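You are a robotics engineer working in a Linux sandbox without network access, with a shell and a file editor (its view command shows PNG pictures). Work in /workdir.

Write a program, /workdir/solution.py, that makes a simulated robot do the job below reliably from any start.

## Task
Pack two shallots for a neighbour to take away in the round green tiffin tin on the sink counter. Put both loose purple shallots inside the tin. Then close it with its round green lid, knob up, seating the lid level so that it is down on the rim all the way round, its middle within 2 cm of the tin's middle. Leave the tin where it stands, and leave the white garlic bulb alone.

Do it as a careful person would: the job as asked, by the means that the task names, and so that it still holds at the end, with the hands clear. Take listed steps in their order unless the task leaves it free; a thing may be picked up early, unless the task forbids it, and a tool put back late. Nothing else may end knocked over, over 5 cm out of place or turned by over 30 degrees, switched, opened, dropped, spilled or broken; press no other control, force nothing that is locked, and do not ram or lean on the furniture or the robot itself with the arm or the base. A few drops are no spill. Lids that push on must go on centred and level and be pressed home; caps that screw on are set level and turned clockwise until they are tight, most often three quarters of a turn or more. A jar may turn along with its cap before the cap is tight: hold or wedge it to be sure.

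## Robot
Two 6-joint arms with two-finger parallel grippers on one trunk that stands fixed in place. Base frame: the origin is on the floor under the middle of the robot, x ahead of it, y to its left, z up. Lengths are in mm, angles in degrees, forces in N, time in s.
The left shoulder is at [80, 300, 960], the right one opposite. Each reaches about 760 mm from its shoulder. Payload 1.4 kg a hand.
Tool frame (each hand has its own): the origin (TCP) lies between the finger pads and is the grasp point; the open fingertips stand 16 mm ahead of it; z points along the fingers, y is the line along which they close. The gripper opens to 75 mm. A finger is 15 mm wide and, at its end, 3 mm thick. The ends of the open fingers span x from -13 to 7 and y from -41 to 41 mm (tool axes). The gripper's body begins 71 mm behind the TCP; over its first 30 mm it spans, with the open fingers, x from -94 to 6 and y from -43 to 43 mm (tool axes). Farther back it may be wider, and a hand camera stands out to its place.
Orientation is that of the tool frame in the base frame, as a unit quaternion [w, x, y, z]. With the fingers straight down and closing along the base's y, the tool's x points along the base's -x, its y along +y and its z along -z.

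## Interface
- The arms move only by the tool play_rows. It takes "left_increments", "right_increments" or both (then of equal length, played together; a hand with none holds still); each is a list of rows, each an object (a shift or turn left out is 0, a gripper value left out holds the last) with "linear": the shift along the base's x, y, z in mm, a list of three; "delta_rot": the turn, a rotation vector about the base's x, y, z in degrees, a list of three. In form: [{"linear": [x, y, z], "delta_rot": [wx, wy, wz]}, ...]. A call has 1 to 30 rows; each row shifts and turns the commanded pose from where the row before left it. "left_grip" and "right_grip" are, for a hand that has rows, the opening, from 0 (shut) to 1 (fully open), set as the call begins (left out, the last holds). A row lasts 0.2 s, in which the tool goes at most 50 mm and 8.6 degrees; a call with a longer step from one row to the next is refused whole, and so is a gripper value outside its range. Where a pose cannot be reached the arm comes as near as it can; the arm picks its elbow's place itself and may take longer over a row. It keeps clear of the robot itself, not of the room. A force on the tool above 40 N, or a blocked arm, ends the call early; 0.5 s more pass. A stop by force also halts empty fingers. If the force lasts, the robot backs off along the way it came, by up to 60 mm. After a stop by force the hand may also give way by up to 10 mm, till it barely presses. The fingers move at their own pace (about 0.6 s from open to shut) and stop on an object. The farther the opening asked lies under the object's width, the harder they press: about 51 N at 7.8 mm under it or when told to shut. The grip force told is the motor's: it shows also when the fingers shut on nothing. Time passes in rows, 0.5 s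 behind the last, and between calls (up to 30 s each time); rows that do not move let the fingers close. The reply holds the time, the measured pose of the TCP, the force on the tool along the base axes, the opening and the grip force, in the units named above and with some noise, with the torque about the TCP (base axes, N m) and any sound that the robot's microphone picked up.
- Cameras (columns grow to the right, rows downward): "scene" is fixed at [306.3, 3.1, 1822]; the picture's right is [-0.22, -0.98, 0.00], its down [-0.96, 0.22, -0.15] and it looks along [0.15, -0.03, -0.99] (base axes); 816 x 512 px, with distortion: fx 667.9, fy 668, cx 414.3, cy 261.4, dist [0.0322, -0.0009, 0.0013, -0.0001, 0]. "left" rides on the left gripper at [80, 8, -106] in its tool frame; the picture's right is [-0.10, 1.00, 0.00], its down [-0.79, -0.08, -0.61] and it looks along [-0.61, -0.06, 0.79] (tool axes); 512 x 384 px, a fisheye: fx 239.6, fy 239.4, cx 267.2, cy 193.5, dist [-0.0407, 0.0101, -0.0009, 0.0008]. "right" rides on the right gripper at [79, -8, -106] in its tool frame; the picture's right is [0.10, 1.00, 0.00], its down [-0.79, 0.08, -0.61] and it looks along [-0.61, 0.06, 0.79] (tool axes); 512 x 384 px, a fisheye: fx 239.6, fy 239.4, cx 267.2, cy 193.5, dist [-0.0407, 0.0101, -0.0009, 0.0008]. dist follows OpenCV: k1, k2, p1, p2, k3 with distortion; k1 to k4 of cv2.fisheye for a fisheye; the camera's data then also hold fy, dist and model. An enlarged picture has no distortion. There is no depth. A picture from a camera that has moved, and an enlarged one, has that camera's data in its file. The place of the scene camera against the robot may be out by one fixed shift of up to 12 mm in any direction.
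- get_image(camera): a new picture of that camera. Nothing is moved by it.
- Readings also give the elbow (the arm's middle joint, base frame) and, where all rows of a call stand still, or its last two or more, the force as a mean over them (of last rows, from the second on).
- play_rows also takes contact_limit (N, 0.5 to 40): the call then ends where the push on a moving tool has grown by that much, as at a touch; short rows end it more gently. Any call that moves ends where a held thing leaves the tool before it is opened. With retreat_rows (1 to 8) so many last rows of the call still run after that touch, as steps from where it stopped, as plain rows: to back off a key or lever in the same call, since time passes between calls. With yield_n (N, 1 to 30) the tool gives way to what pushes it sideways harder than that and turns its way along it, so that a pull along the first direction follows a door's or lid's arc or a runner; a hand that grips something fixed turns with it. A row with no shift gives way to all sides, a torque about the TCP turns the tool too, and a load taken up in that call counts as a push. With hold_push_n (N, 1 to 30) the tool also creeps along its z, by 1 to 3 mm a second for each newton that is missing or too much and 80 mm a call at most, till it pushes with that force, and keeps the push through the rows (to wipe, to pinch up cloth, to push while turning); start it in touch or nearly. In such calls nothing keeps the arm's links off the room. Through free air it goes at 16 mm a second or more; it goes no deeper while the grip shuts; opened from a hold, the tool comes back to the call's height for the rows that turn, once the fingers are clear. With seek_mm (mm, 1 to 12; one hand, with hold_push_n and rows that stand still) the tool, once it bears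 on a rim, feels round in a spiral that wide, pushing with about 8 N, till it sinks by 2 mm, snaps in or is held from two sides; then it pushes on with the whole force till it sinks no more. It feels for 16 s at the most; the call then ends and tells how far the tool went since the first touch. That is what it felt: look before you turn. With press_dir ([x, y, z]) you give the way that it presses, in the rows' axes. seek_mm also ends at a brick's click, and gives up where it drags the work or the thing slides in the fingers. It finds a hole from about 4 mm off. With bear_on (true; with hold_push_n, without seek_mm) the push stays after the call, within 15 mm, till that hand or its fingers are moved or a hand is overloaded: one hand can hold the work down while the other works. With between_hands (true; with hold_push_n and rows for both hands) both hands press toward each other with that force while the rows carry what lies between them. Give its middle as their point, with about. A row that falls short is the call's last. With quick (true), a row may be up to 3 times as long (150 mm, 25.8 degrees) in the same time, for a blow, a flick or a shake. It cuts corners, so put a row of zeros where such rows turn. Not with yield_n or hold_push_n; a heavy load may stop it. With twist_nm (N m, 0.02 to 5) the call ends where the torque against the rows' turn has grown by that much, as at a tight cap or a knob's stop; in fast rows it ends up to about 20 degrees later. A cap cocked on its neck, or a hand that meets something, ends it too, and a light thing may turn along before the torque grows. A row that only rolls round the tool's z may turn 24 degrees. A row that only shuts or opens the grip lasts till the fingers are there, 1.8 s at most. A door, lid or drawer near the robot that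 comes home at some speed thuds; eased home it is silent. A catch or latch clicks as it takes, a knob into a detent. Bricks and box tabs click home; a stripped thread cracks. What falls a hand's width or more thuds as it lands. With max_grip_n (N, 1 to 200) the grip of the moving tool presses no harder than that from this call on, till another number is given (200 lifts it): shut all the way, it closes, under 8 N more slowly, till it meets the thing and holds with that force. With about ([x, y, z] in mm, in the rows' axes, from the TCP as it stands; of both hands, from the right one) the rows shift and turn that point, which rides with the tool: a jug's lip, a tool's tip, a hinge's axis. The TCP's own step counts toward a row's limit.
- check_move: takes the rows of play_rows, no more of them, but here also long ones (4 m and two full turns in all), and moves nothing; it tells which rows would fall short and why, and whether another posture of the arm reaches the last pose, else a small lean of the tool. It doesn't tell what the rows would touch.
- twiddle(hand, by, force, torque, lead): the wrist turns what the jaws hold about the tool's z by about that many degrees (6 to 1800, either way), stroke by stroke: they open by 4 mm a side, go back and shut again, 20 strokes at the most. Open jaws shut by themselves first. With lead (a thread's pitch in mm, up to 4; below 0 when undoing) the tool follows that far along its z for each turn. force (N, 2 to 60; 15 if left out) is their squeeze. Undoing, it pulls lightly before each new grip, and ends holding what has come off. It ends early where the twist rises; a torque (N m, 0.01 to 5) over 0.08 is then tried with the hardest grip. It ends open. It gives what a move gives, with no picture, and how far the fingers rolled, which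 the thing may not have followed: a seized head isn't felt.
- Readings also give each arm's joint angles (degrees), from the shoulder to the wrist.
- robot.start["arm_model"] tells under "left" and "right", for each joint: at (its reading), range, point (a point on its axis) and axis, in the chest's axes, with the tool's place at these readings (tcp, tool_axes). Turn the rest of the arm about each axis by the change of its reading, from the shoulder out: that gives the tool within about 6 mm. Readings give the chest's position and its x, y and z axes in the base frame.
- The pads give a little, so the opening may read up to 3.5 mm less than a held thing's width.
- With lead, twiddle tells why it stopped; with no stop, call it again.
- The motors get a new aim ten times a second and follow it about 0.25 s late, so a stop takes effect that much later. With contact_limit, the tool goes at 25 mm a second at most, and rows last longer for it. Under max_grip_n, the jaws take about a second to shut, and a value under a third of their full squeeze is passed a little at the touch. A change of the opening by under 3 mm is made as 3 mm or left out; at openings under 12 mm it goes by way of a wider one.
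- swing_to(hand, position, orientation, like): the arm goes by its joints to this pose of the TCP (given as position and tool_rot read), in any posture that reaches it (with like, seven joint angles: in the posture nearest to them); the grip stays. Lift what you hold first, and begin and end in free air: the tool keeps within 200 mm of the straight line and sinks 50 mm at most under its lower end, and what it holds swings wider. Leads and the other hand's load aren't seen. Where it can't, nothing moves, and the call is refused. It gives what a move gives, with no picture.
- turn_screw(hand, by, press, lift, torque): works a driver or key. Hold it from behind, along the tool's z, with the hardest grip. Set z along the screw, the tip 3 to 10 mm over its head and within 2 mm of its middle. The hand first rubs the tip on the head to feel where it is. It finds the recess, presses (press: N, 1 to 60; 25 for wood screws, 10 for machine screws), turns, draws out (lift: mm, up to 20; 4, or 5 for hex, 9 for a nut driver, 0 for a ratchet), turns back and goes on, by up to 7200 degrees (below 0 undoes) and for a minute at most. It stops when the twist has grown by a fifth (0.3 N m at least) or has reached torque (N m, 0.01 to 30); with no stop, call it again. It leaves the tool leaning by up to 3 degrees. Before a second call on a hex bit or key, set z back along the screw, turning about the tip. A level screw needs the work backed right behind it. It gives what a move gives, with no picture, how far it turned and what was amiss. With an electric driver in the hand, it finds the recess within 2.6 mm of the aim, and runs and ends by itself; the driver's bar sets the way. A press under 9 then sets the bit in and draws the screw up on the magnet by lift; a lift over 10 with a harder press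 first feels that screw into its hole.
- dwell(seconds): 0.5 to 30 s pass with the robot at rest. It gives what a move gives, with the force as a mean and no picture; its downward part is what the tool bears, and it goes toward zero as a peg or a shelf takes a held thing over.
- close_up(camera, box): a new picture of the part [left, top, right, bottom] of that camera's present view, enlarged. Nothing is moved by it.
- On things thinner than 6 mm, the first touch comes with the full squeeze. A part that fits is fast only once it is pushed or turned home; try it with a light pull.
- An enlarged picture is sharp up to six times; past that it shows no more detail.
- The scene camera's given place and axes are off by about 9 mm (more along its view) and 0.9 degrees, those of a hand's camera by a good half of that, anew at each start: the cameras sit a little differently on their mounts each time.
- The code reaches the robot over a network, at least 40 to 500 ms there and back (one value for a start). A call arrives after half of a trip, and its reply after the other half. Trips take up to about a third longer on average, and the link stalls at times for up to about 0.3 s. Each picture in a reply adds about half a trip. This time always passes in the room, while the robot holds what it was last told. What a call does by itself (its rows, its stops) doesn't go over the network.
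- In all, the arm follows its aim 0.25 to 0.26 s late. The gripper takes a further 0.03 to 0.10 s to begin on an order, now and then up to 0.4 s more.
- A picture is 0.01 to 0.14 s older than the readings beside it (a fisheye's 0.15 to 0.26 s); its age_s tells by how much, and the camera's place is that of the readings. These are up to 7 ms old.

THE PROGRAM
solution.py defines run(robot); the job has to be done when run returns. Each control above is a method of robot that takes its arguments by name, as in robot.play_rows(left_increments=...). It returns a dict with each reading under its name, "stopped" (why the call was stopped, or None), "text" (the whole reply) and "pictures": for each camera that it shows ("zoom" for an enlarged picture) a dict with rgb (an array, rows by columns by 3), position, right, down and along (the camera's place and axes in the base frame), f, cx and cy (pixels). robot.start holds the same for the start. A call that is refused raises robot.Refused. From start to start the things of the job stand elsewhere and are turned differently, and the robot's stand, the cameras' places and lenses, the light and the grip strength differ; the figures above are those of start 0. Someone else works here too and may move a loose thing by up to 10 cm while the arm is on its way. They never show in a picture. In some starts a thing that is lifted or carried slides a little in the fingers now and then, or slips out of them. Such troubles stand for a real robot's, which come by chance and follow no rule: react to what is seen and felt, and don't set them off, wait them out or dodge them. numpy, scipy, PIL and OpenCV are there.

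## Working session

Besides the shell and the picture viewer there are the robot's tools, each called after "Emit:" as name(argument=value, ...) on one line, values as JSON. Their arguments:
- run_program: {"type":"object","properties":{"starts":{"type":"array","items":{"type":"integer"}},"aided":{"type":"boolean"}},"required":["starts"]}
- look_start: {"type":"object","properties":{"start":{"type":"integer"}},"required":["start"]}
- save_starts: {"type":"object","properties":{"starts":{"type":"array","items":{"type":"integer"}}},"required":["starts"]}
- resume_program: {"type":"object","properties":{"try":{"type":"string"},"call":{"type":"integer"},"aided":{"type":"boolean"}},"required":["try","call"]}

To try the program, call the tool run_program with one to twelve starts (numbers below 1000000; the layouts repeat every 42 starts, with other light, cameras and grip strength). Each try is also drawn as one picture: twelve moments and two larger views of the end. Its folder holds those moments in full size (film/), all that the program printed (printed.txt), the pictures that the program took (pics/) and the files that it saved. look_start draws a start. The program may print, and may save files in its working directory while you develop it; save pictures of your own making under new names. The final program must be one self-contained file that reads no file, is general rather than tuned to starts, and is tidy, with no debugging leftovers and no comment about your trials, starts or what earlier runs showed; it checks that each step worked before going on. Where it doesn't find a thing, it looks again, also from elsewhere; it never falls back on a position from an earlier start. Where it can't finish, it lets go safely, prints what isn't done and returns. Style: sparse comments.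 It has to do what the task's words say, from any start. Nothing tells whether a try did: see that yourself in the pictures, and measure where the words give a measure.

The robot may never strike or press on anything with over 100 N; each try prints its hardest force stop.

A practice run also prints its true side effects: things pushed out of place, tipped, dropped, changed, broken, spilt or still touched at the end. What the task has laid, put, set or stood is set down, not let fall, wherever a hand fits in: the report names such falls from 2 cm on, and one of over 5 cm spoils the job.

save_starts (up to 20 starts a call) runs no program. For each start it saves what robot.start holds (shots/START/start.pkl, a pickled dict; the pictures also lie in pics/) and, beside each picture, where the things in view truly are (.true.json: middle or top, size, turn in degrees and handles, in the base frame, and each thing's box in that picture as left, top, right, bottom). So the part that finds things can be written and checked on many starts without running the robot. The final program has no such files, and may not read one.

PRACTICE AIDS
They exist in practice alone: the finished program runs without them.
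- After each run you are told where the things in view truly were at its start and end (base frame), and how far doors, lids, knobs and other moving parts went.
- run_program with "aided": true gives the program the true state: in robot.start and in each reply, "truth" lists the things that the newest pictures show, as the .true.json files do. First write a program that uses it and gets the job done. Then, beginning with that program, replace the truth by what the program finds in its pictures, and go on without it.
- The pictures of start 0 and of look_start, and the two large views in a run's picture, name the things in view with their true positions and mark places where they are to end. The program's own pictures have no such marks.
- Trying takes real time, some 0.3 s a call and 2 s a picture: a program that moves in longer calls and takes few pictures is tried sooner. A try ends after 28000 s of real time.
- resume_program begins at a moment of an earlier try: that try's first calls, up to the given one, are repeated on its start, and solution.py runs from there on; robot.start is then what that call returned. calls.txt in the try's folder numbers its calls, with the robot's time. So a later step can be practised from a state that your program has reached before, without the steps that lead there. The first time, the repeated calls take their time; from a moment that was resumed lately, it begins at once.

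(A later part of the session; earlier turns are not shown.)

View /tmp/a.png

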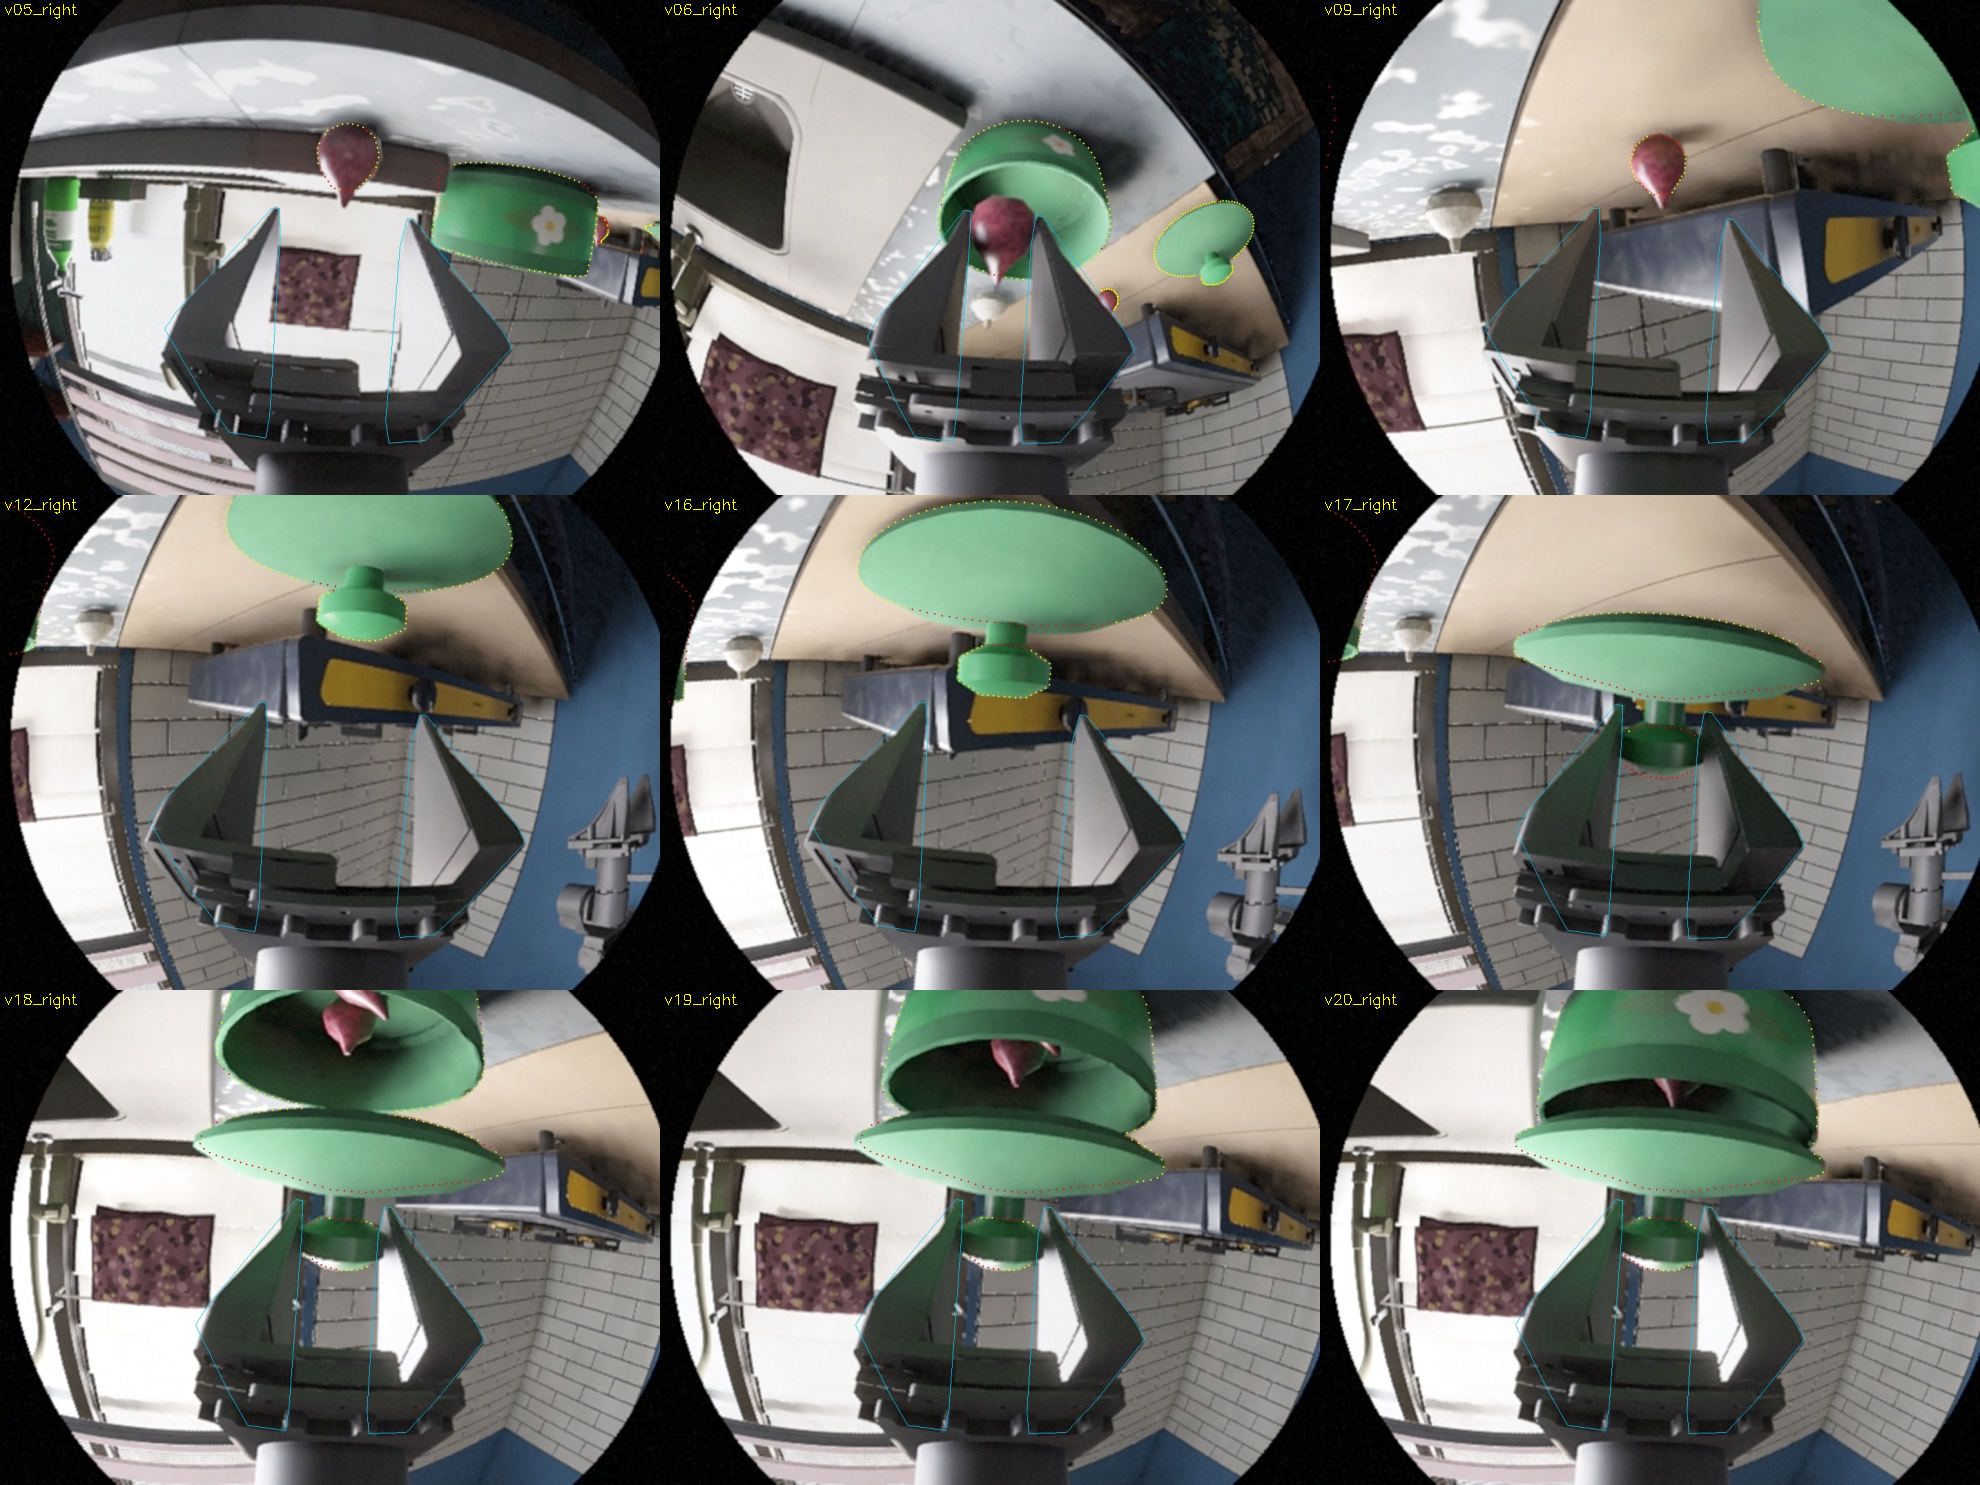

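```bash
cd /workdir; wc -l src/*.py dev/*.py; cat src/a_base.py src/b_vision.py
```

```text
   84 src/a_base.py
  240 src/b_vision.py
  141 src/c_find.py
  229 src/d_arm.py
  112 src/e_plan.py
  233 src/f_job.py
   29 dev/base.py
   16 dev/cam.py
   72 dev/debug.py
   30 dev/e1.py
   33 dev/e2.py
   44 dev/e3.py
   48 dev/kin.py
   19 dev/lib.py
    9 dev/mos.py
   19 dev/t1.py
   17 dev/t2.py
   17 dev/t3.py
   31 dev/t4.py
   41 dev/t5.py
   20 dev/t6.py
   13 dev/t7.py
   69 dev/t8.py
   32 dev/t9.py
   16 dev/u1.py
   14 dev/u2.py
   20 dev/u3.py
   10 dev/u4.py
   14 dev/u5.py
   15 dev/u6.py
   22 dev/u7.py
   73 dev/vis.py
 1782 total
"""Pack two shallots into the green tiffin tin and close it with its lid. Lengths in mm, angles in degrees."""
import cv2
import numpy as np
from scipy.spatial.transform import Rotation

UP = np.array([0., 0., 1.])
COUNTER = 860.
TIN_HEIGHT, TIN_FLOOR, TIN_INNER, TIN_OUTER = 60., 4., 63., 66.
LID_PLUG, KNOB_HEIGHT, KNOB_WIDTH = 6., 46.5, 40.
SHALLOT_MIDDLE, SHALLOT_RADIUS = 15.5, 16.5
OPEN = 75.
LOOSE_LID = [6, 6, 6, 5, 5, .1]

# Each thing as convex turned parts, given by (radius, height) profiles.
SHAPES = {
    'tin': [[(58.4, 1.5), (65, 7.4), (65, 50), (64.5, 60)]],
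    'lid': [[(68, 5.7), (68.2, 8.3), (10, 22)], [(11, 36), (20, 41.7), (20, 51.2), (10, 57.2)]],
    'shallot': [[(5.6, 1), (11.5, 5.2), (15, 13.7), (13.5, 22.2), (5.6, 32.3)]],
}
COLOURS = {'tin': 'green', 'lid': 'green', 'shallot': 'purple'}


def norm(v):
    return np.linalg.norm(v, axis=-1)


def unit(v):
    return v / np.maximum(norm(v), 1e-9)[..., None]


def turn(vector):
    return Rotation.from_rotvec(np.radians(vector)).as_matrix()


def turn_vector(R):
    return np.degrees(Rotation.from_matrix(R).as_rotvec())


def level(heading):
    a = np.radians(heading)
    return np.stack([np.cos(a), np.sin(a), 0 * a], -1)


def bearing(v):
    return np.degrees(np.arctan2(v[..., 1], v[..., 0]))


def tool_frame(heading, lean, roll=0.):
    """The fingers lean from straight down towards the heading, then roll about their own axis."""
    angles = np.stack(np.broadcast_arrays(heading, 180. - lean, roll), -1)
    return Rotation.from_euler('ZYZ', angles, degrees=True).as_matrix()


class Retry(Exception):
    """A step did not work; the counter has to be looked over again."""


class Thing:
    """`p` is the middle of its foot; `doubt` is how well x, y, z, its two tilts and its size (%) are known."""

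    def __init__(self, kind, p, R=None, size=1.):
        self.kind, self.p, self.R, self.size = kind, np.array(p, float), np.eye(3) if R is None else R, size
        self.doubt = [4, 4, 1, .1, .1, 5] if kind == 'shallot' else [4, 4, .1, .1, .1, .1]

    def place(self, points):
        return self.size * points @ self.R.T + self.p

    def changed(self, x):
        return Thing(self.kind, self.p + x[:3], self.R @ turn([x[3], x[4], 0]), 1 + x[5] / 100)

    def change(self, x):
        new = self.changed(x)
        self.p, self.R = new.p, new.R

    def seen_from(self, p, R):
        return Thing(self.kind, (self.p - p) @ R, R.T @ self.R, self.size)

    def away(self, other):
        return norm((self.p - other.p)[:2])

    def tilt(self):
        return np.degrees(np.arccos(np.clip(self.R[2, 2], -1, 1)))


# ---------------------------------------------------------------- pictures

def camera_pose(picture):
    axes = np.stack([picture['right'], picture['down'], picture['along']], 1)
    return np.array(picture['position'], float), Rotation.from_matrix(axes).as_matrix()


class View:
    def __init__(self, picture, pose=None):
        self.data = picture
        self.eye, self.axes = pose or camera_pose(picture)
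        self.rgb = cv2.GaussianBlur(picture['rgb'].astype(np.float32), (0, 0), .7)
        r, g, b = np.moveaxis(np.log(self.rgb + 10), 2, 0)
        self.maps = {
            'green': np.clip((g - np.maximum(r, b)) / .3, 0, 1),
            'purple': np.clip((np.minimum(r - g, (r - g + 3 * (b - g)) / 1.5) - .08) / .35, 0, 1),
            'light': (r + g + b) / 3,
            'warm': r - b,
        }
        self.fingers = []

    def project(self, points):
        c = (points - self.eye) @ self.axes
        x, y, z, k = c[..., 0], c[..., 1], c[..., 2], self.data.get('dist')
        if self.data.get('model') == 'fisheye':
            r = np.maximum(np.hypot(x, y), 1e-9)
            t = np.arctan2(r, z)
            s = t * np.polyval([k[3], k[2], k[1], k[0], 1], np.minimum(t * t, 3)) / r
            x, y = x * s, y * s
        else:
            x, y = x / z, y / z
            if k is not None:
                r2 = x * x + y * y
                s = np.polyval([k[4], k[1], k[0], 1], r2)
                x, y = (x * s + 2 * k[2] * x * y + k[3] * (r2 + 2 * x * x),
                        y * s + 2 * k[3] * x * y + k[2] * (r2 + 2 * y * y))
        f = self.data['f']
        return np.stack([self.data['cx'] + f * x, self.data['cy'] + self.data.get('fy', f) * y], -1)

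    def across(self, points, tangents):
        """Pixels of points on an edge, and the edge's normals in the picture."""
        uv = self.project(points)
        d = unit(self.project(points + .5 * tangents) - uv)
        return uv, np.stack([d[..., 1], -d[..., 0]], -1)

    def holds(self, uv, margin=4):
        h, w = self.rgb.shape[:2]
        return (uv > margin).all(-1) & (uv[..., 0] < w - 1 - margin) & (uv[..., 1] < h - 1 - margin)

    def from_above(self, name, grid, z):
        return sample(self.maps[name], self.project(np.dstack([grid, np.full(grid.shape[:2], z)])))


def sample(image, uv):
    uv = uv.astype(np.float32)
    return cv2.remap(image, uv[..., 0], uv[..., 1], cv2.INTER_LINEAR, borderValue=(np.nan,) * 3)


def mesh(*axes):
    return np.stack(np.meshgrid(*axes, indexing='ij'), -1)


def outline(profile, eye):
    """Silhouette points and tangents of a convex turned part seen from `eye`, in its own frame."""
    ring = level(np.arange(0, 360, 7.5))
    points = np.concatenate([r * ring + z * UP for r, z in profile])
    rays = points - eye
    w = unit(unit(rays).mean(0))
    u = unit(np.cross(w, [.3, .9, .1]))
    flat = np.stack([rays @ u, rays @ np.cross(w, u)], 1) / np.maximum(rays @ w, 1)[:, None]
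    hull = cv2.convexHull(flat.astype(np.float32), returnPoints=False)[:, 0]
    hull = np.append(hull, hull[0])
    arc = np.append(0, np.cumsum(norm(np.diff(unit(rays[hull]), axis=0))))
    count = 24 + int(max(profile)[0])
    at = (np.arange(count) + .5) / count * arc[-1]
    k = np.searchsorted(arc, at) - 1
    a, b = points[hull[k]], points[hull[k + 1]]
    return a + (b - a) * ((at - arc[k]) / (arc[k + 1] - arc[k]))[:, None], unit(b - a)


def covered(uv, polygon, margin):
    polygon = polygon.astype(np.float32)
    return np.array([cv2.pointPolygonTest(polygon, (float(u), float(v)), True) > -margin for u, v in uv])


def silhouettes(view, things):
    """For each thing: outline points (own frame), pixels, outward normals, and the share not hidden."""
    parts = []
    for thing in things:
        for profile in SHAPES[thing.kind]:
            points, tangents = outline(profile, (view.eye - thing.p) @ thing.R)
            uv, normals = view.across(thing.place(points), tangents @ thing.R.T)
            normals *= np.sign(np.sum(normals * (uv - uv.mean(0))))
            parts.append((thing, points, uv, normals, norm(thing.place(points.mean(0)) - view.eye)))
    result = []
    for thing in things:
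        rows = []
        for owner, points, uv, normals, distance in parts:
            if owner is thing:
                free = view.holds(uv)
                fronts = [p[2] for p in parts
                          if p[2] is not uv and (p[4] < distance or COLOURS[p[0].kind] == COLOURS[thing.kind])]
                for polygon in fronts + view.fingers:
                    if free.any():
                        free[free] = ~covered(uv[free], polygon, 3)
                rows.append((points[free], uv[free], normals[free], free))
        points, uv, normals, free = (np.concatenate(column) for column in zip(*rows))
        result.append((points, uv, normals, free.mean()))
    return result


def colour_edges(view, colour, uv, normals, reach):
    """Where the colour ends along each normal, and whether it does."""
    if not len(uv):
        return uv, np.zeros(0, bool)
    step, band = .5, 6
    half = int(reach / step) + band + 2
    offsets = np.arange(-half, half + 1) * step
    at = uv[:, None] + normals[:, None] * offsets[:, None]
    values = sample(view.maps[colour], at)
    total, outside = np.cumsum(np.nan_to_num(values), 1), np.cumsum(np.isnan(values), 1)
    k = np.arange(band + 2, 2 * half - band - 1)
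    drop = (total[:, k - 1] - total[:, k - 1 - band] - total[:, k + band] + total[:, k]) / band
    drop[outside[:, k + band] > outside[:, k - 1 - band]] = 0
    rows = np.arange(len(uv))
    best = np.argmax(drop * (1 - .3 * (offsets[k] / reach) ** 2), 1)
    slope = norm(np.gradient(np.nan_to_num(sample(view.rgb, at)), axis=1))
    near = np.arange(-3, 4)
    j = k[best] + near[np.argmax(slope[rows[:, None], k[best][:, None] + near] * (1 - .03 * near ** 2), 1)]
    a, b, c = slope[rows, j - 1], slope[rows, j], slope[rows, j + 1]
    offset = offsets[j] + step * np.clip((a - c) / (2 * np.minimum(a - 2 * b + c, -1e-6)), -1, 1)
    return uv + normals * offset[:, None], (drop[rows, best] > .35) & (b > 2)


def rough_shift(view, things, reach):
    """The shift of the picture, in pixels, that lays the outlines best on their colours."""
    shifts = mesh(*[np.arange(-reach, reach + 1, 4.)] * 2).reshape(-1, 2)
    score = -.1 * (norm(shifts) / reach) ** 2
    for thing, (_, uv, normals, _) in zip(things, silhouettes(view, things)):
        if len(uv):
            image, at = view.maps[COLOURS[thing.kind]], shifts[:, None] + uv
            score += np.nansum(sample(image, at - 4 * normals) - sample(image, at + 4 * normals), 1) / 60
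    return shifts[np.argmax(score)]


def descend(residuals, x, sigma, scale):
    """A few robust Gauss-Newton steps, with x held near zero by sigma."""
    weight = np.diag(1 / np.asarray(sigma, float) ** 2)
    r = residuals(x)
    J = np.stack([(residuals(x + .01 * e) - r) / .01 for e in np.eye(len(x))], 1)
    for power in (1, 2, 2):
        w = (1 + (r / scale) ** 2) ** -power / (4 * scale ** 2)
        x = x - np.linalg.solve(J.T @ (J * w[:, None]) + weight, J.T @ (w * r) + weight @ x)
        r = residuals(x)
    return x, r


def fit(view, model, sigma, reaches=(16, 10, 6, 3, 3), shift=0.):
    """Fit the things of model(x) to the picture, from x = 0.

    Returns x and, for each thing, the share of its outline in view and the share of that which matched.
    """
    x = np.zeros(len(sigma))
    for reach in reaches:
        things = model(x)
        seen = silhouettes(view, things)
        found = [colour_edges(view, COLOURS[t.kind], s[1] + shift, s[2], reach) for t, s in zip(things, seen)]
        points = [s[0][ok] for s, (_, ok) in zip(seen, found)]
        normals = np.concatenate([s[2][ok] for s, (_, ok) in zip(seen, found)])
        targets = np.concatenate([uv[ok] for uv, ok in found])

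        def residuals(x):
            placed = np.concatenate([t.place(p) for p, t in zip(points, model(x))])
            return np.sum((view.project(placed) - targets) * normals, 1)

        x, r = descend(residuals, x, sigma, max(.7, reach / 4))
        shift = 0.
    good = np.split(np.abs(r) < 1.5, np.cumsum([len(p) for p in points])[:-1])
    return x, [s[3] for s in seen], [g.sum() / max(len(s[0]), 1) for g, s in zip(good, seen)]


def fit_alone(view, thing, slack=15., reaches=(16, 10, 6, 3, 3)):
    """Slide a thing over the counter till it matches; returns it and the share of its outline that did."""
    x, shown, matched = fit(view, lambda x: [Thing(thing.kind, thing.p + [*x, 0])], [slack] * 2, reaches)
    return Thing(thing.kind, thing.p + [*x, 0]), shown[0] * matched[0]


# Edges of one fully open finger, in the tool frame.
FINGER_EDGES = [
    [(6, 37.6, 10), (6, 41.1, -55)],
    [(6, 41.1, 14), (6, 43.9, -5), (6, 50.5, -25), (6, 58, -42), (6, 63, -56)],
    [(-8.7, 37.5, 12), (-29.5, 38.7, -10), (-46.8, 39.8, -30)],
    [(6, 45, -62.2), (6, 58, -62.2)],
]


def true_mount(pictures, mount):
    """Where a hand's camera really sits, told by the open fingers in its pictures."""
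    points, tangents = [], []
    for edge, count in zip(FINGER_EDGES, (10, 4, 6, 6)):
        for side in (1, -1):
            corners = np.array(edge) * [1, side, 1]
            for a, b in zip(corners, corners[1:]):
                points += list(np.linspace(a, b, 2 * count + 1)[1::2])
                tangents += [unit(b - a)] * count
    points = np.array(points)
    view = View(pictures[0], mount)
    normals = view.across(points, np.array(tangents))[1]
    slopes = [np.dstack(np.gradient(cv2.GaussianBlur(np.sqrt(p['rgb'].mean(2, dtype=np.float32) + 4), (0, 0), 1))[::-1])
              for p in pictures]

    def strength(uv, normals):
        return np.mean([np.sqrt(np.abs(np.nansum(sample(s, uv) * normals, -1))) for s in slopes], 0)

    def pixels(x):
        view.eye, view.axes = mount[0] + x[:3], turn(x[3:]) @ mount[1]
        return view.project(points)

    def score(uv):
        return np.minimum(strength(uv, normals), .8).mean(1)

    def refined(pitch):
        x = np.array([0, 0, 0, 0, pitch, 0.])
        pixels(x)
        x[:3] = shifts[np.argmax(score(view.project(points - shifts[:, None])))]
        for reach in (4, 3, 2, 2):
            at = pixels(x)[:, None] + normals[:, None] * np.arange(-reach, reach + .1, .25)[:, None]
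            edge = strength(at, normals[:, None])
            best = edge.argmax(1)
            ok = (best > 0) & (best < at.shape[1] - 1) & (edge.max(1) > .25)
            targets = at[np.arange(len(at)), best]
            x, _ = descend(lambda x: np.sum((pixels(x) - targets) * normals, 1)[ok], x, [7] * 3 + [1.2] * 3, 1.)
        return x

    shifts = mesh(*[np.arange(-20, 20.1, 1.6)] * 3).reshape(-1, 3)
    shifts = shifts[norm(shifts) < 21]
    x = max((refined(pitch) for pitch in (-1., 0., 1.)), key=lambda x: score(pixels(x)[None])[0])
    return mount[0] + x[:3], turn(x[3:]) @ mount[1]
```

```bash
cd /workdir; cat src/c_find.py src/d_arm.py
```

```text
# ---------------------------------------------------------------- the counter and what stands on it

CELL = 2.
GRID = mesh(np.arange(280, 900, CELL), np.arange(-560, 520, CELL))

# The fittings (near x, near y, height), from the front end of the seam between stone and wood.
WOOD_FRONT = 15.
SINK = (106., -205., 30.)
STOVE = (158., 133., 115.)


def disc_mean(image, outer, inner=0):
    reach = np.arange(-int(outer / CELL), int(outer / CELL) + 1) * CELL
    r = norm(mesh(reach, reach))
    kernel = ((r <= outer) & (r >= inner)).astype(np.float32)
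    return cv2.filter2D(np.nan_to_num(image), -1, kernel / kernel.sum())


def peaks(score, least, apart, most):
    score, places = score.copy(), []
    while len(places) < most and score.max() > least:
        places.append(GRID[np.unravel_index(np.argmax(score), score.shape)])
        score[norm(GRID - places[-1]) < apart] = -np.inf
    return [np.append(xy, COUNTER) for xy in places]


def find_corner(view):
    """The front end of the counter's seam, or None."""
    def line(a, b):
        return np.linspace(a, b, 40) + COUNTER * UP

    def step(name, points, normal, width, full):
        at = corners[:, None] + points
        inner, outer = (sample(view.maps[name], view.project(at + s * width * np.array(normal))) for s in (1, -1))
        return np.nan_to_num(np.clip((inner - outer) / full, -1, 1)).mean(1)

    front = np.vstack([line([0, -400, 0], [0, -10, 0]), line([WOOD_FRONT, 10, 0], [WOOD_FRONT, 300, 0])])
    seam = line([40, 0, 0], [380, 0, 0])
    sink = line([SINK[0], SINK[1] - 250, SINK[2]], [SINK[0], SINK[1] - 5, SINK[2]])
    corner = np.array([450., 50., 0.])
    for reach, cell, width in ((175, 5, 5.), (24, 1.5, 2.5)):
        corners = corner + mesh(*[np.arange(-reach, reach + 1., cell)] * 2, [0.]).reshape(-1, 3)
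        score = step('light', sink, (1, 0, 0), width, .5)
        for w in (width, 30):
            score += step('warm', seam, (0, 1, 0), w + 1, .25) + step('light', front, (1, 0, 0), w, 1.)
        corner = corners[np.argmax(score)]
    return corner + COUNTER * UP if score.max() > 1.8 else None


def knob_contrast(view, lid):
    points, tangents = outline(SHAPES['lid'][1], view.eye - lid.p)
    uv, normals = view.across(points + lid.p, tangents)
    normals *= np.sign(np.sum(normals * (uv - uv.mean(0))))
    at = mesh(*[np.arange(-4., 5)] * 2).reshape(-1, 1, 2) + uv
    detail = view.maps['light'] - cv2.GaussianBlur(view.maps['light'], (0, 0), 2.5)
    inner, outer = (sample(detail, at + s * normals) for s in (-1.5, 1.5))
    return np.nan_to_num(np.clip((inner - outer) / .1, -1, 1)).mean(1).max()


def find_green(view):
    """Round green things as (as a tin, as a lid, likeness to a lid): a lid shows a knob, a tin deep shade."""
    found = []
    for p in peaks(disc_mean(view.from_above('green', GRID, COUNTER + 30), 62), .4, 100, 4):
        tin, tin_match = fit_alone(view, Thing('tin', p))
        lid, lid_match = fit_alone(view, Thing('lid', p))
        if max(tin_match, lid_match) > .25 and all(tin.away(other[0]) > 80 for other in found):
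            inside = tin.p + TIN_HEIGHT * UP + np.arange(15, 50., 5)[:, None, None] * level(np.arange(0, 360, 15.))
            shade = np.nanstd(sample(view.maps['light'], view.project(inside)))
            found.append((tin, lid, knob_contrast(view, lid) + .3 * (lid_match - tin_match) - .6 * min(shade, .6) - .05))
    return sorted(found[:2], key=lambda item: item[2])


def find_shallots(view):
    image = view.from_above('purple', GRID, COUNTER + SHALLOT_MIDDLE)
    found = []
    for p in peaks(disc_mean(image, 14) - .5 * disc_mean(image, 44, 34), .25, 29, 5):
        shallot, match = fit_alone(view, Thing('shallot', p), 8., (8, 5, 3))
        if match > .25 and all(shallot.away(other) > 25 for other in found):
            found.append(shallot)
    return found


def find_garlic(view, scene):
    """A pale ball that is brighter than its shadow nearly all round, or None."""
    z = COUNTER + 21
    light = cv2.GaussianBlur(view.from_above('light', GRID, z), (0, 0), .7)
    cells = mesh(*map(np.arange, light.shape))[..., ::-1]
    score = 0
    for direction in level(np.arange(0, 360, 15.))[:, :2] / CELL:
        inner, outer = (sample(light, cells + r * direction) for r in (19, 28))
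        score += np.nan_to_num(np.clip((inner - outer) / .25, -1, 1)) / 24
    tint = disc_mean(view.from_above('green', GRID, z) + view.from_above('purple', GRID, z), 18)
    score[(tint > .15) | (scene.inland(GRID) < 20) | (light < np.nanmedian(light))] = 0
    return next((Thing('garlic', p) for p in peaks(score, .55, 50, 1)), None)


def outside(a, b):
    """Signed distance to the corner region where both a and b are below zero."""
    return np.hypot(np.maximum(a, 0), np.maximum(b, 0)) + np.minimum(np.maximum(a, b), 0)


class Scene:
    # Upright cylinders (radius, height, rounding of the top edge) that the hands keep away from.
    BULK = {'lid': [(68, 10, 0), (42, 19, 5), (20, 57, 5)],
            'shallot': [(16, 31, 14), (5, 41, 4)],
            'garlic': [(27, 48, 22)]}

    def __init__(self):
        self.corner = self.tin = self.lid = self.garlic = None
        self.loose, self.packed = [], []

    def landmarks(self):
        return [t for t in (self.tin, self.lid, *self.loose) if t is not None]

    def inland(self, points):
        """How far points lie within the free part of the counter top."""
        x, y = points[..., 0] - self.corner[0], points[..., 1] - self.corner[1]
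        return np.min([x - WOOD_FRONT * (y > 0), 430 - x, outside(SINK[0] - x, y - SINK[1]),
                       outside(STOVE[0] - x, STOVE[1] - y)], 0)

    def gaps(self, points, target=None):
        """Distances from points to the counter top, and to each thing that rises from it."""
        x, y, z = np.moveaxis(points - self.corner.astype(points.dtype), -1, 0)
        floor = outside(-15 - x, z)
        stove = np.minimum(outside(outside(STOVE[0] - x, STOVE[1] - y), z - STOVE[2]),
                           outside(outside(STOVE[0] + 40 - x, STOVE[1] + 40 - y), z - STOVE[2] - 40))
        dials = outside(outside(STOVE[0] - 32 - x, STOVE[1] + 120 - y), z - STOVE[2] + 15)
        gaps = [outside(outside(SINK[0] - x, y - SINK[1]), z - SINK[2]), np.minimum(stove, dials)]
        for thing in (*self.landmarks(), *self.packed, self.garlic):
            if thing is not None:
                dx, dy, dz = (float(v) for v in thing.p - self.corner)
                r, h = np.hypot(x - dx, y - dy), z - dz
                if thing.kind == 'tin':
                    gaps.append(outside(np.maximum(r - TIN_OUTER, TIN_INNER - r), h - TIN_HEIGHT))
                    floor = floor - TIN_FLOOR * (r < TIN_OUTER)
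                else:
                    gap = np.min([outside(r - a + c, h - b + c) - c for a, b, c in self.BULK[thing.kind]], 0)
                    gaps.append(gap + (3 if thing is target else 6 if thing in self.packed else 0))
        return floor, gaps


# ---------------------------------------------------------------- arms

UPPER_ARM, FOREARM, WRIST, HAND_LENGTH, HAND_OFFSET = 264., np.hypot(245, 60), 74., 166.3, 44.
BEND = np.degrees(np.arctan2(60, 245))
# Joints: heading, shoulder, elbow, wrist pitch, wrist yaw, roll.
LOWEST = np.array([-100., -70., BEND + 9, -86., -84., -115.])
HIGHEST = np.array([100., 115., 172., 86., 84., 115.])
FRICTION = np.array([.15, .7, .6, .28, .28, .33])


def raised(flat, angle):
    a = np.radians(angle)[..., None]
    return np.cos(a) * flat + np.sin(a) * UP


def dot(a, b):
    return np.sum(a * b, -1)


def hand_body():
    """Spheres that stand for the shut hand, as rows of x, y, z, radius, and the way each goes on opening."""
    rows = []
    for z in (16, 10, 4, -3, -10, -17, -24, -31, -38, -45, -52, -60):
        back = np.interp(-z, [-16, 0, 15, 33, 45], [-12, -23, -38, -61, -95])
        inner = .054 * (16 - z)
        outer = inner + np.interp(-z, [-16, 5, 25, 42, 56], [3.5, 5.5, 11, 17.5, 22])
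        for x, y in ((6, inner), (6, outer), (back, inner), (back, outer), ((6 + back) / 2, outer if z < 0 else inner)):
            rows += [(x, side * y, z, 0, side) for side in (1, -1)]
    fingers = len(rows)
    rows += [(x, y, -69, 10, 0) for x in (-2, -86) for y in np.linspace(-36, 36, 5)]
    rows += [(-44, 0, z, 34, 0) for z in (-100, -130)] + [(-85, 0, -85, 24, 0)]
    rows += [(x, .1 * x, -110, 9, 0) for x in np.linspace(-10, 70, 8)] + [(88, 8.8, -116.5, 18, 0)]
    return np.array(rows, float), fingers


def crowding(gap, wanted):
    return np.maximum(1 - gap / wanted, 0) ** 2


def minimise(cost, low, high, seed=None, count=1200):
    """Random search that narrows in on its best samples."""
    rng = np.random.default_rng(0)
    low, high = np.array(low, float), np.array(high, float)
    x = rng.uniform(low, high, (count, len(low)))
    if seed is not None:
        x[:20] = seed
    for spread in (.2, .14, .1, .07, .05, .03, .02, .01):
        best = x[np.argsort(cost(x))[:20]]
        x = best[rng.integers(20, size=count // 4)]
        x = np.vstack([best, np.clip(x + spread * (high - low) * rng.normal(size=x.shape), low, high)])
    return x[np.argmin(cost(x))]


class Arm:
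    """Poses are in the frame of the scene; `shift` and `twist` tell how far the hand is from its readings."""

    def __init__(self, robot, name):
        self.robot, self.name, self.side = robot, name, 1 if name == 'left' else -1
        self.reply = robot.start
        self.base = np.array(robot.start['chest position']) + [60, 300 * self.side, 0]
        self.aim, self.aim_lost = self.reading(), False
        self.lead = np.stack([-FRICTION, FRICTION])
        self.rising = np.zeros(6, int)
        self.shift, self.twist, self.looked_from = np.zeros(3), np.zeros(3), None
        eye, axes = camera_pose(robot.start['pictures'][name])
        self.given_mount = self.mount = (eye - self.aim[0]) @ self.aim[1], self.aim[1].T @ axes
        self.body, self.finger_rows = hand_body()
        self.body[self.finger_rows:, 1] *= self.side
        self.home = self.inverse(self.base + 280 * level(35 * self.side) + 50 * UP, tool_frame(35 * self.side, 25))[0]

    def forward(self, q):
        """Tool pose as the motors would read it, and spheres along the wrist and forearm."""
        heading, shoulder, elbow, pitch, yaw, roll = np.moveaxis(q, -1, 0)
        out, slope = level(heading), shoulder + elbow - 90
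        at_elbow = self.base + 20 * out + UPPER_ARM * raised(out, 90 - shoulder)
        at_wrist = at_elbow + FOREARM * raised(out, BEND - slope)
        at_hand = at_wrist + WRIST * raised(out, -slope - pitch)
        R = tool_frame(heading, 90 - slope - pitch) @ Rotation.from_euler(
            'XZ', np.stack([-yaw, roll], -1), degrees=True).as_matrix()
        links = [at_hand, at_hand + 45 * raised(out, 90 - slope - pitch), at_wrist, .75 * at_wrist + .25 * at_elbow]
        return at_hand + HAND_LENGTH * R[..., 2] + HAND_OFFSET * R[..., 0], R, np.stack(links, -2)

    def inverse(self, p, R):
        """Joints for a read pose, and what is to spare in reach (mm) or joint range."""
        at_hand = p - HAND_LENGTH * R[..., 2] - HAND_OFFSET * R[..., 0] - self.base
        heading = bearing(at_hand)
        out, z = level(heading), R[..., 2]
        yaw = np.degrees(np.arcsin(np.clip(dot(z, level(heading + 90)), -1, 1)))
        dip = np.degrees(np.arctan2(-z[..., 2], dot(z, out)))
        under = -raised(out, 90 - dip)
        roll = np.degrees(np.arctan2(dot(R[..., 0], np.cross(z, under)), dot(R[..., 0], under)))
        at_wrist = at_hand - WRIST * raised(out, -dip) - 20 * out
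        span = norm(at_wrist)
        inner = np.clip((UPPER_ARM ** 2 + span ** 2 - FOREARM ** 2) / (2 * UPPER_ARM * span), -1, 1)
        rise = np.degrees(np.arctan2(at_wrist[..., 2], dot(at_wrist, out)) + np.arccos(inner))
        fore = at_wrist - UPPER_ARM * raised(out, rise)
        slope = BEND - np.degrees(np.arctan2(fore[..., 2], dot(fore, out)))
        q = np.stack([heading, 90 - rise, slope + rise, dip - slope, yaw, roll], -1)
        room = np.minimum(np.delete(q - LOWEST, 2, -1).min(-1), (HIGHEST - q).min(-1))
        return np.clip(q, LOWEST, HIGHEST), np.minimum(UPPER_ARM + FOREARM - 2 - span, 2 * room)

    def joints_for(self, p, R):
        return self.inverse(p - self.shift, R @ turn(-self.twist))

    def true(self, p, R):
        return p + self.shift, R @ turn(self.twist)

    def reading(self):
        R = Rotation.from_quat(np.roll(self.reply[self.name + '_tool_rot'], -1)).as_matrix()
        return np.array(self.reply[self.name + '_position'], float), R

    def pose(self):
        return self.true(*self.reading())

    def joints(self):
        return self.inverse(*self.reading())[0]

    def width(self):
        return self.reply[self.name + '_grip_width']

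    def spheres(self, opening):
        return self.body[:, :3] + np.multiply.outer(opening / 2, np.outer(self.body[:, 4], [0, 1, 0]))

    def risk(self, scene, q, opening, load=None, target=None, wanted=18.):
        """For rows of joints: a cost that grows as the arm nears things, and its least gap."""
        p, R, links = self.forward(q)
        p, R = self.true(p, R)
        load = np.zeros((0, 4)) if load is None else load
        parts = [self.spheres(opening), load[:, :3]]
        points = np.concatenate([p[:, None] + part @ R.swapaxes(1, 2) for part in parts] + [links + self.shift], 1)
        radii = np.concatenate([self.body[:, 3], load[:, 3], [36, 40, 48, 48]]).astype(np.float32)
        floor, gaps = scene.gaps(points.astype(np.float32), target)
        floor = (floor - radii)[:, :len(self.body)].min(1)
        gaps = np.array([(gap - radii).min(1) for gap in gaps])
        return 10 * crowding(gaps, wanted).sum(0) + 6 * crowding(floor, wanted / 3), np.minimum(gaps.min(0), floor)

    def picture(self):
        return self.robot.get_image(camera=self.name)['pictures'][self.name]

    def view(self):
        """A new picture, with the camera in the tool frame."""
        view = View(self.picture(), self.mount)
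        fingers = self.spheres(np.array(self.width()))[:self.finger_rows]
        view.fingers = [cv2.convexHull(view.project(fingers[k::2]).astype(np.float32))[:, 0] for k in (0, 1)]
        return view

    def view_of_scene(self):
        view, (p, R) = self.view(), self.pose()
        view.eye, view.axes = p + R @ view.eye, R @ view.axes
        return view

    def play(self, rows, **options):
        for k in range(0, len(rows), 30):
            self.reply = self.robot.play_rows(**{self.name + '_increments': rows[k:k + 30]}, **options)
            if self.reply['stopped'] or 'out of reach' in self.reply['text']:
                self.aim, self.aim_lost = self.reading(), True
                raise Retry(f"the {self.name} arm stopped: {self.reply['stopped'] or 'out of reach'}")

    def grip(self, opening, force=None):
        options = {} if force is None else {'max_grip_n': force}
        self.play([{}] * (4 if opening else 8), **{self.name + '_grip': opening / OPEN}, **options)

    def follow(self, path, step):
        """Run along a dense path of joints, aiming ahead of each joint by its friction."""
        p, R, _ = self.forward(path)
        turned = norm(turn_vector(R[1:] @ R[:-1].swapaxes(1, 2)))
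        effort = np.append(0, np.cumsum(np.maximum(norm(np.diff(p, axis=0)) / step, turned / 5.5) + 1e-6))
        t = np.linspace(0, 1, int(1.4 * effort[-1]) + 3)[1:]
        rows, passed = [], path[0]
        for at in effort[-1] * t * t * (3 - 2 * t):
            q = np.array([np.interp(at, effort, column) for column in path.T])
            moved = np.abs(q - passed) > .06
            self.rising = np.where(moved, q > passed, self.rising)
            passed = np.where(moved, q, passed)
            self.order = np.clip(q + self.lead[self.rising, range(6)], LOWEST - 1, HIGHEST + 1)
            p, R, _ = self.forward(self.order)
            shift, spin = p - self.aim[0], turn_vector(R @ self.aim[1].T)
            n = int(max(norm(shift) / 49, norm(spin) / 8.4)) + 1
            rows += [{'linear': (shift / n).tolist(), 'delta_rot': (spin / n).tolist()}] * n
            self.aim = p, R
        self.play(rows + [{}])

    def glide(self, p, R, step=12., within=None):
        """Go in a straight line; with `within`, then creep on till the readings are that close."""
        for _ in range(4 if within else 1):
            p0, R0 = self.pose()
            t = np.linspace(0, 1, 30)[:, None]
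            path = self.joints_for(p0 + t * (p - p0), turn(t * turn_vector(R @ R0.T)) @ R0)[0]
            self.follow(path, step)
            if within:
                worked = np.flatnonzero(np.abs(path[-1] - path[0]) > .08)
                lag = np.clip(self.order - self.joints(), -2.5 * FRICTION, 2.5 * FRICTION)
                self.lead[self.rising[worked], worked] = lag[worked]
                if norm(self.pose()[0] - p) < within:
                    break

    def travel(self, scene, goal, load=None, step=30.):
        """Go by the joints to a goal, by a detour where the direct way comes near things."""
        start, opening = self.joints(), np.array(max(self.width(), 30.))

        def via(x):
            p, R, _ = self.forward(start + (goal - start) * x[:, [0, 1, 1, 1, 1, 1]])
            return self.inverse(p + x[:, 2:3] * UP - x[:, 3:4] * level(bearing(p - self.base)), R)[0]

        def paths(x, count):
            t, middle = np.linspace(0, 1, count)[:, None, None], via(x)
            return np.concatenate([start + t * (middle - start), (middle + t * (goal - middle))[1:]])

        def cost(x):
            q = paths(x, 9)
            risk = self.risk(scene, q.reshape(-1, 6), opening, load, wanted=30.)[0].reshape(q.shape[:2])
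            strides = norm(np.diff(self.forward(q.reshape(-1, 6))[0].reshape(*q.shape[:2], 3), axis=0))
            return np.sum((strides + 5) * (1 + risk[1:] + risk[:-1]), 0) + 60 * norm(x[:, :2] - .5) + .3 * x[:, 2]

        x = np.array([.5, .5, 0, 0])
        if self.risk(scene, paths(x[None], 12)[:, 0], opening, load, wanted=30.)[0].max() > .3:
            x = minimise(cost, [0, 0, 0, 0], [1, 1, 120, 140], x, 160)
        self.follow(paths(x[None], 40)[:, 0], step)

    def park(self, scene):
        if norm(self.joints() - self.home) > 4:
            self.travel(scene, self.home)
        if self.aim_lost:
            p, R, _ = self.forward(self.home)
            self.reply = self.robot.swing_to(hand=self.name, position=p.tolist(), like=self.reply[self.name + '_joint angles'],
                                             orientation=np.roll(Rotation.from_matrix(R).as_quat(), 1).tolist())
            self.aim, self.aim_lost = (p, R), False
```

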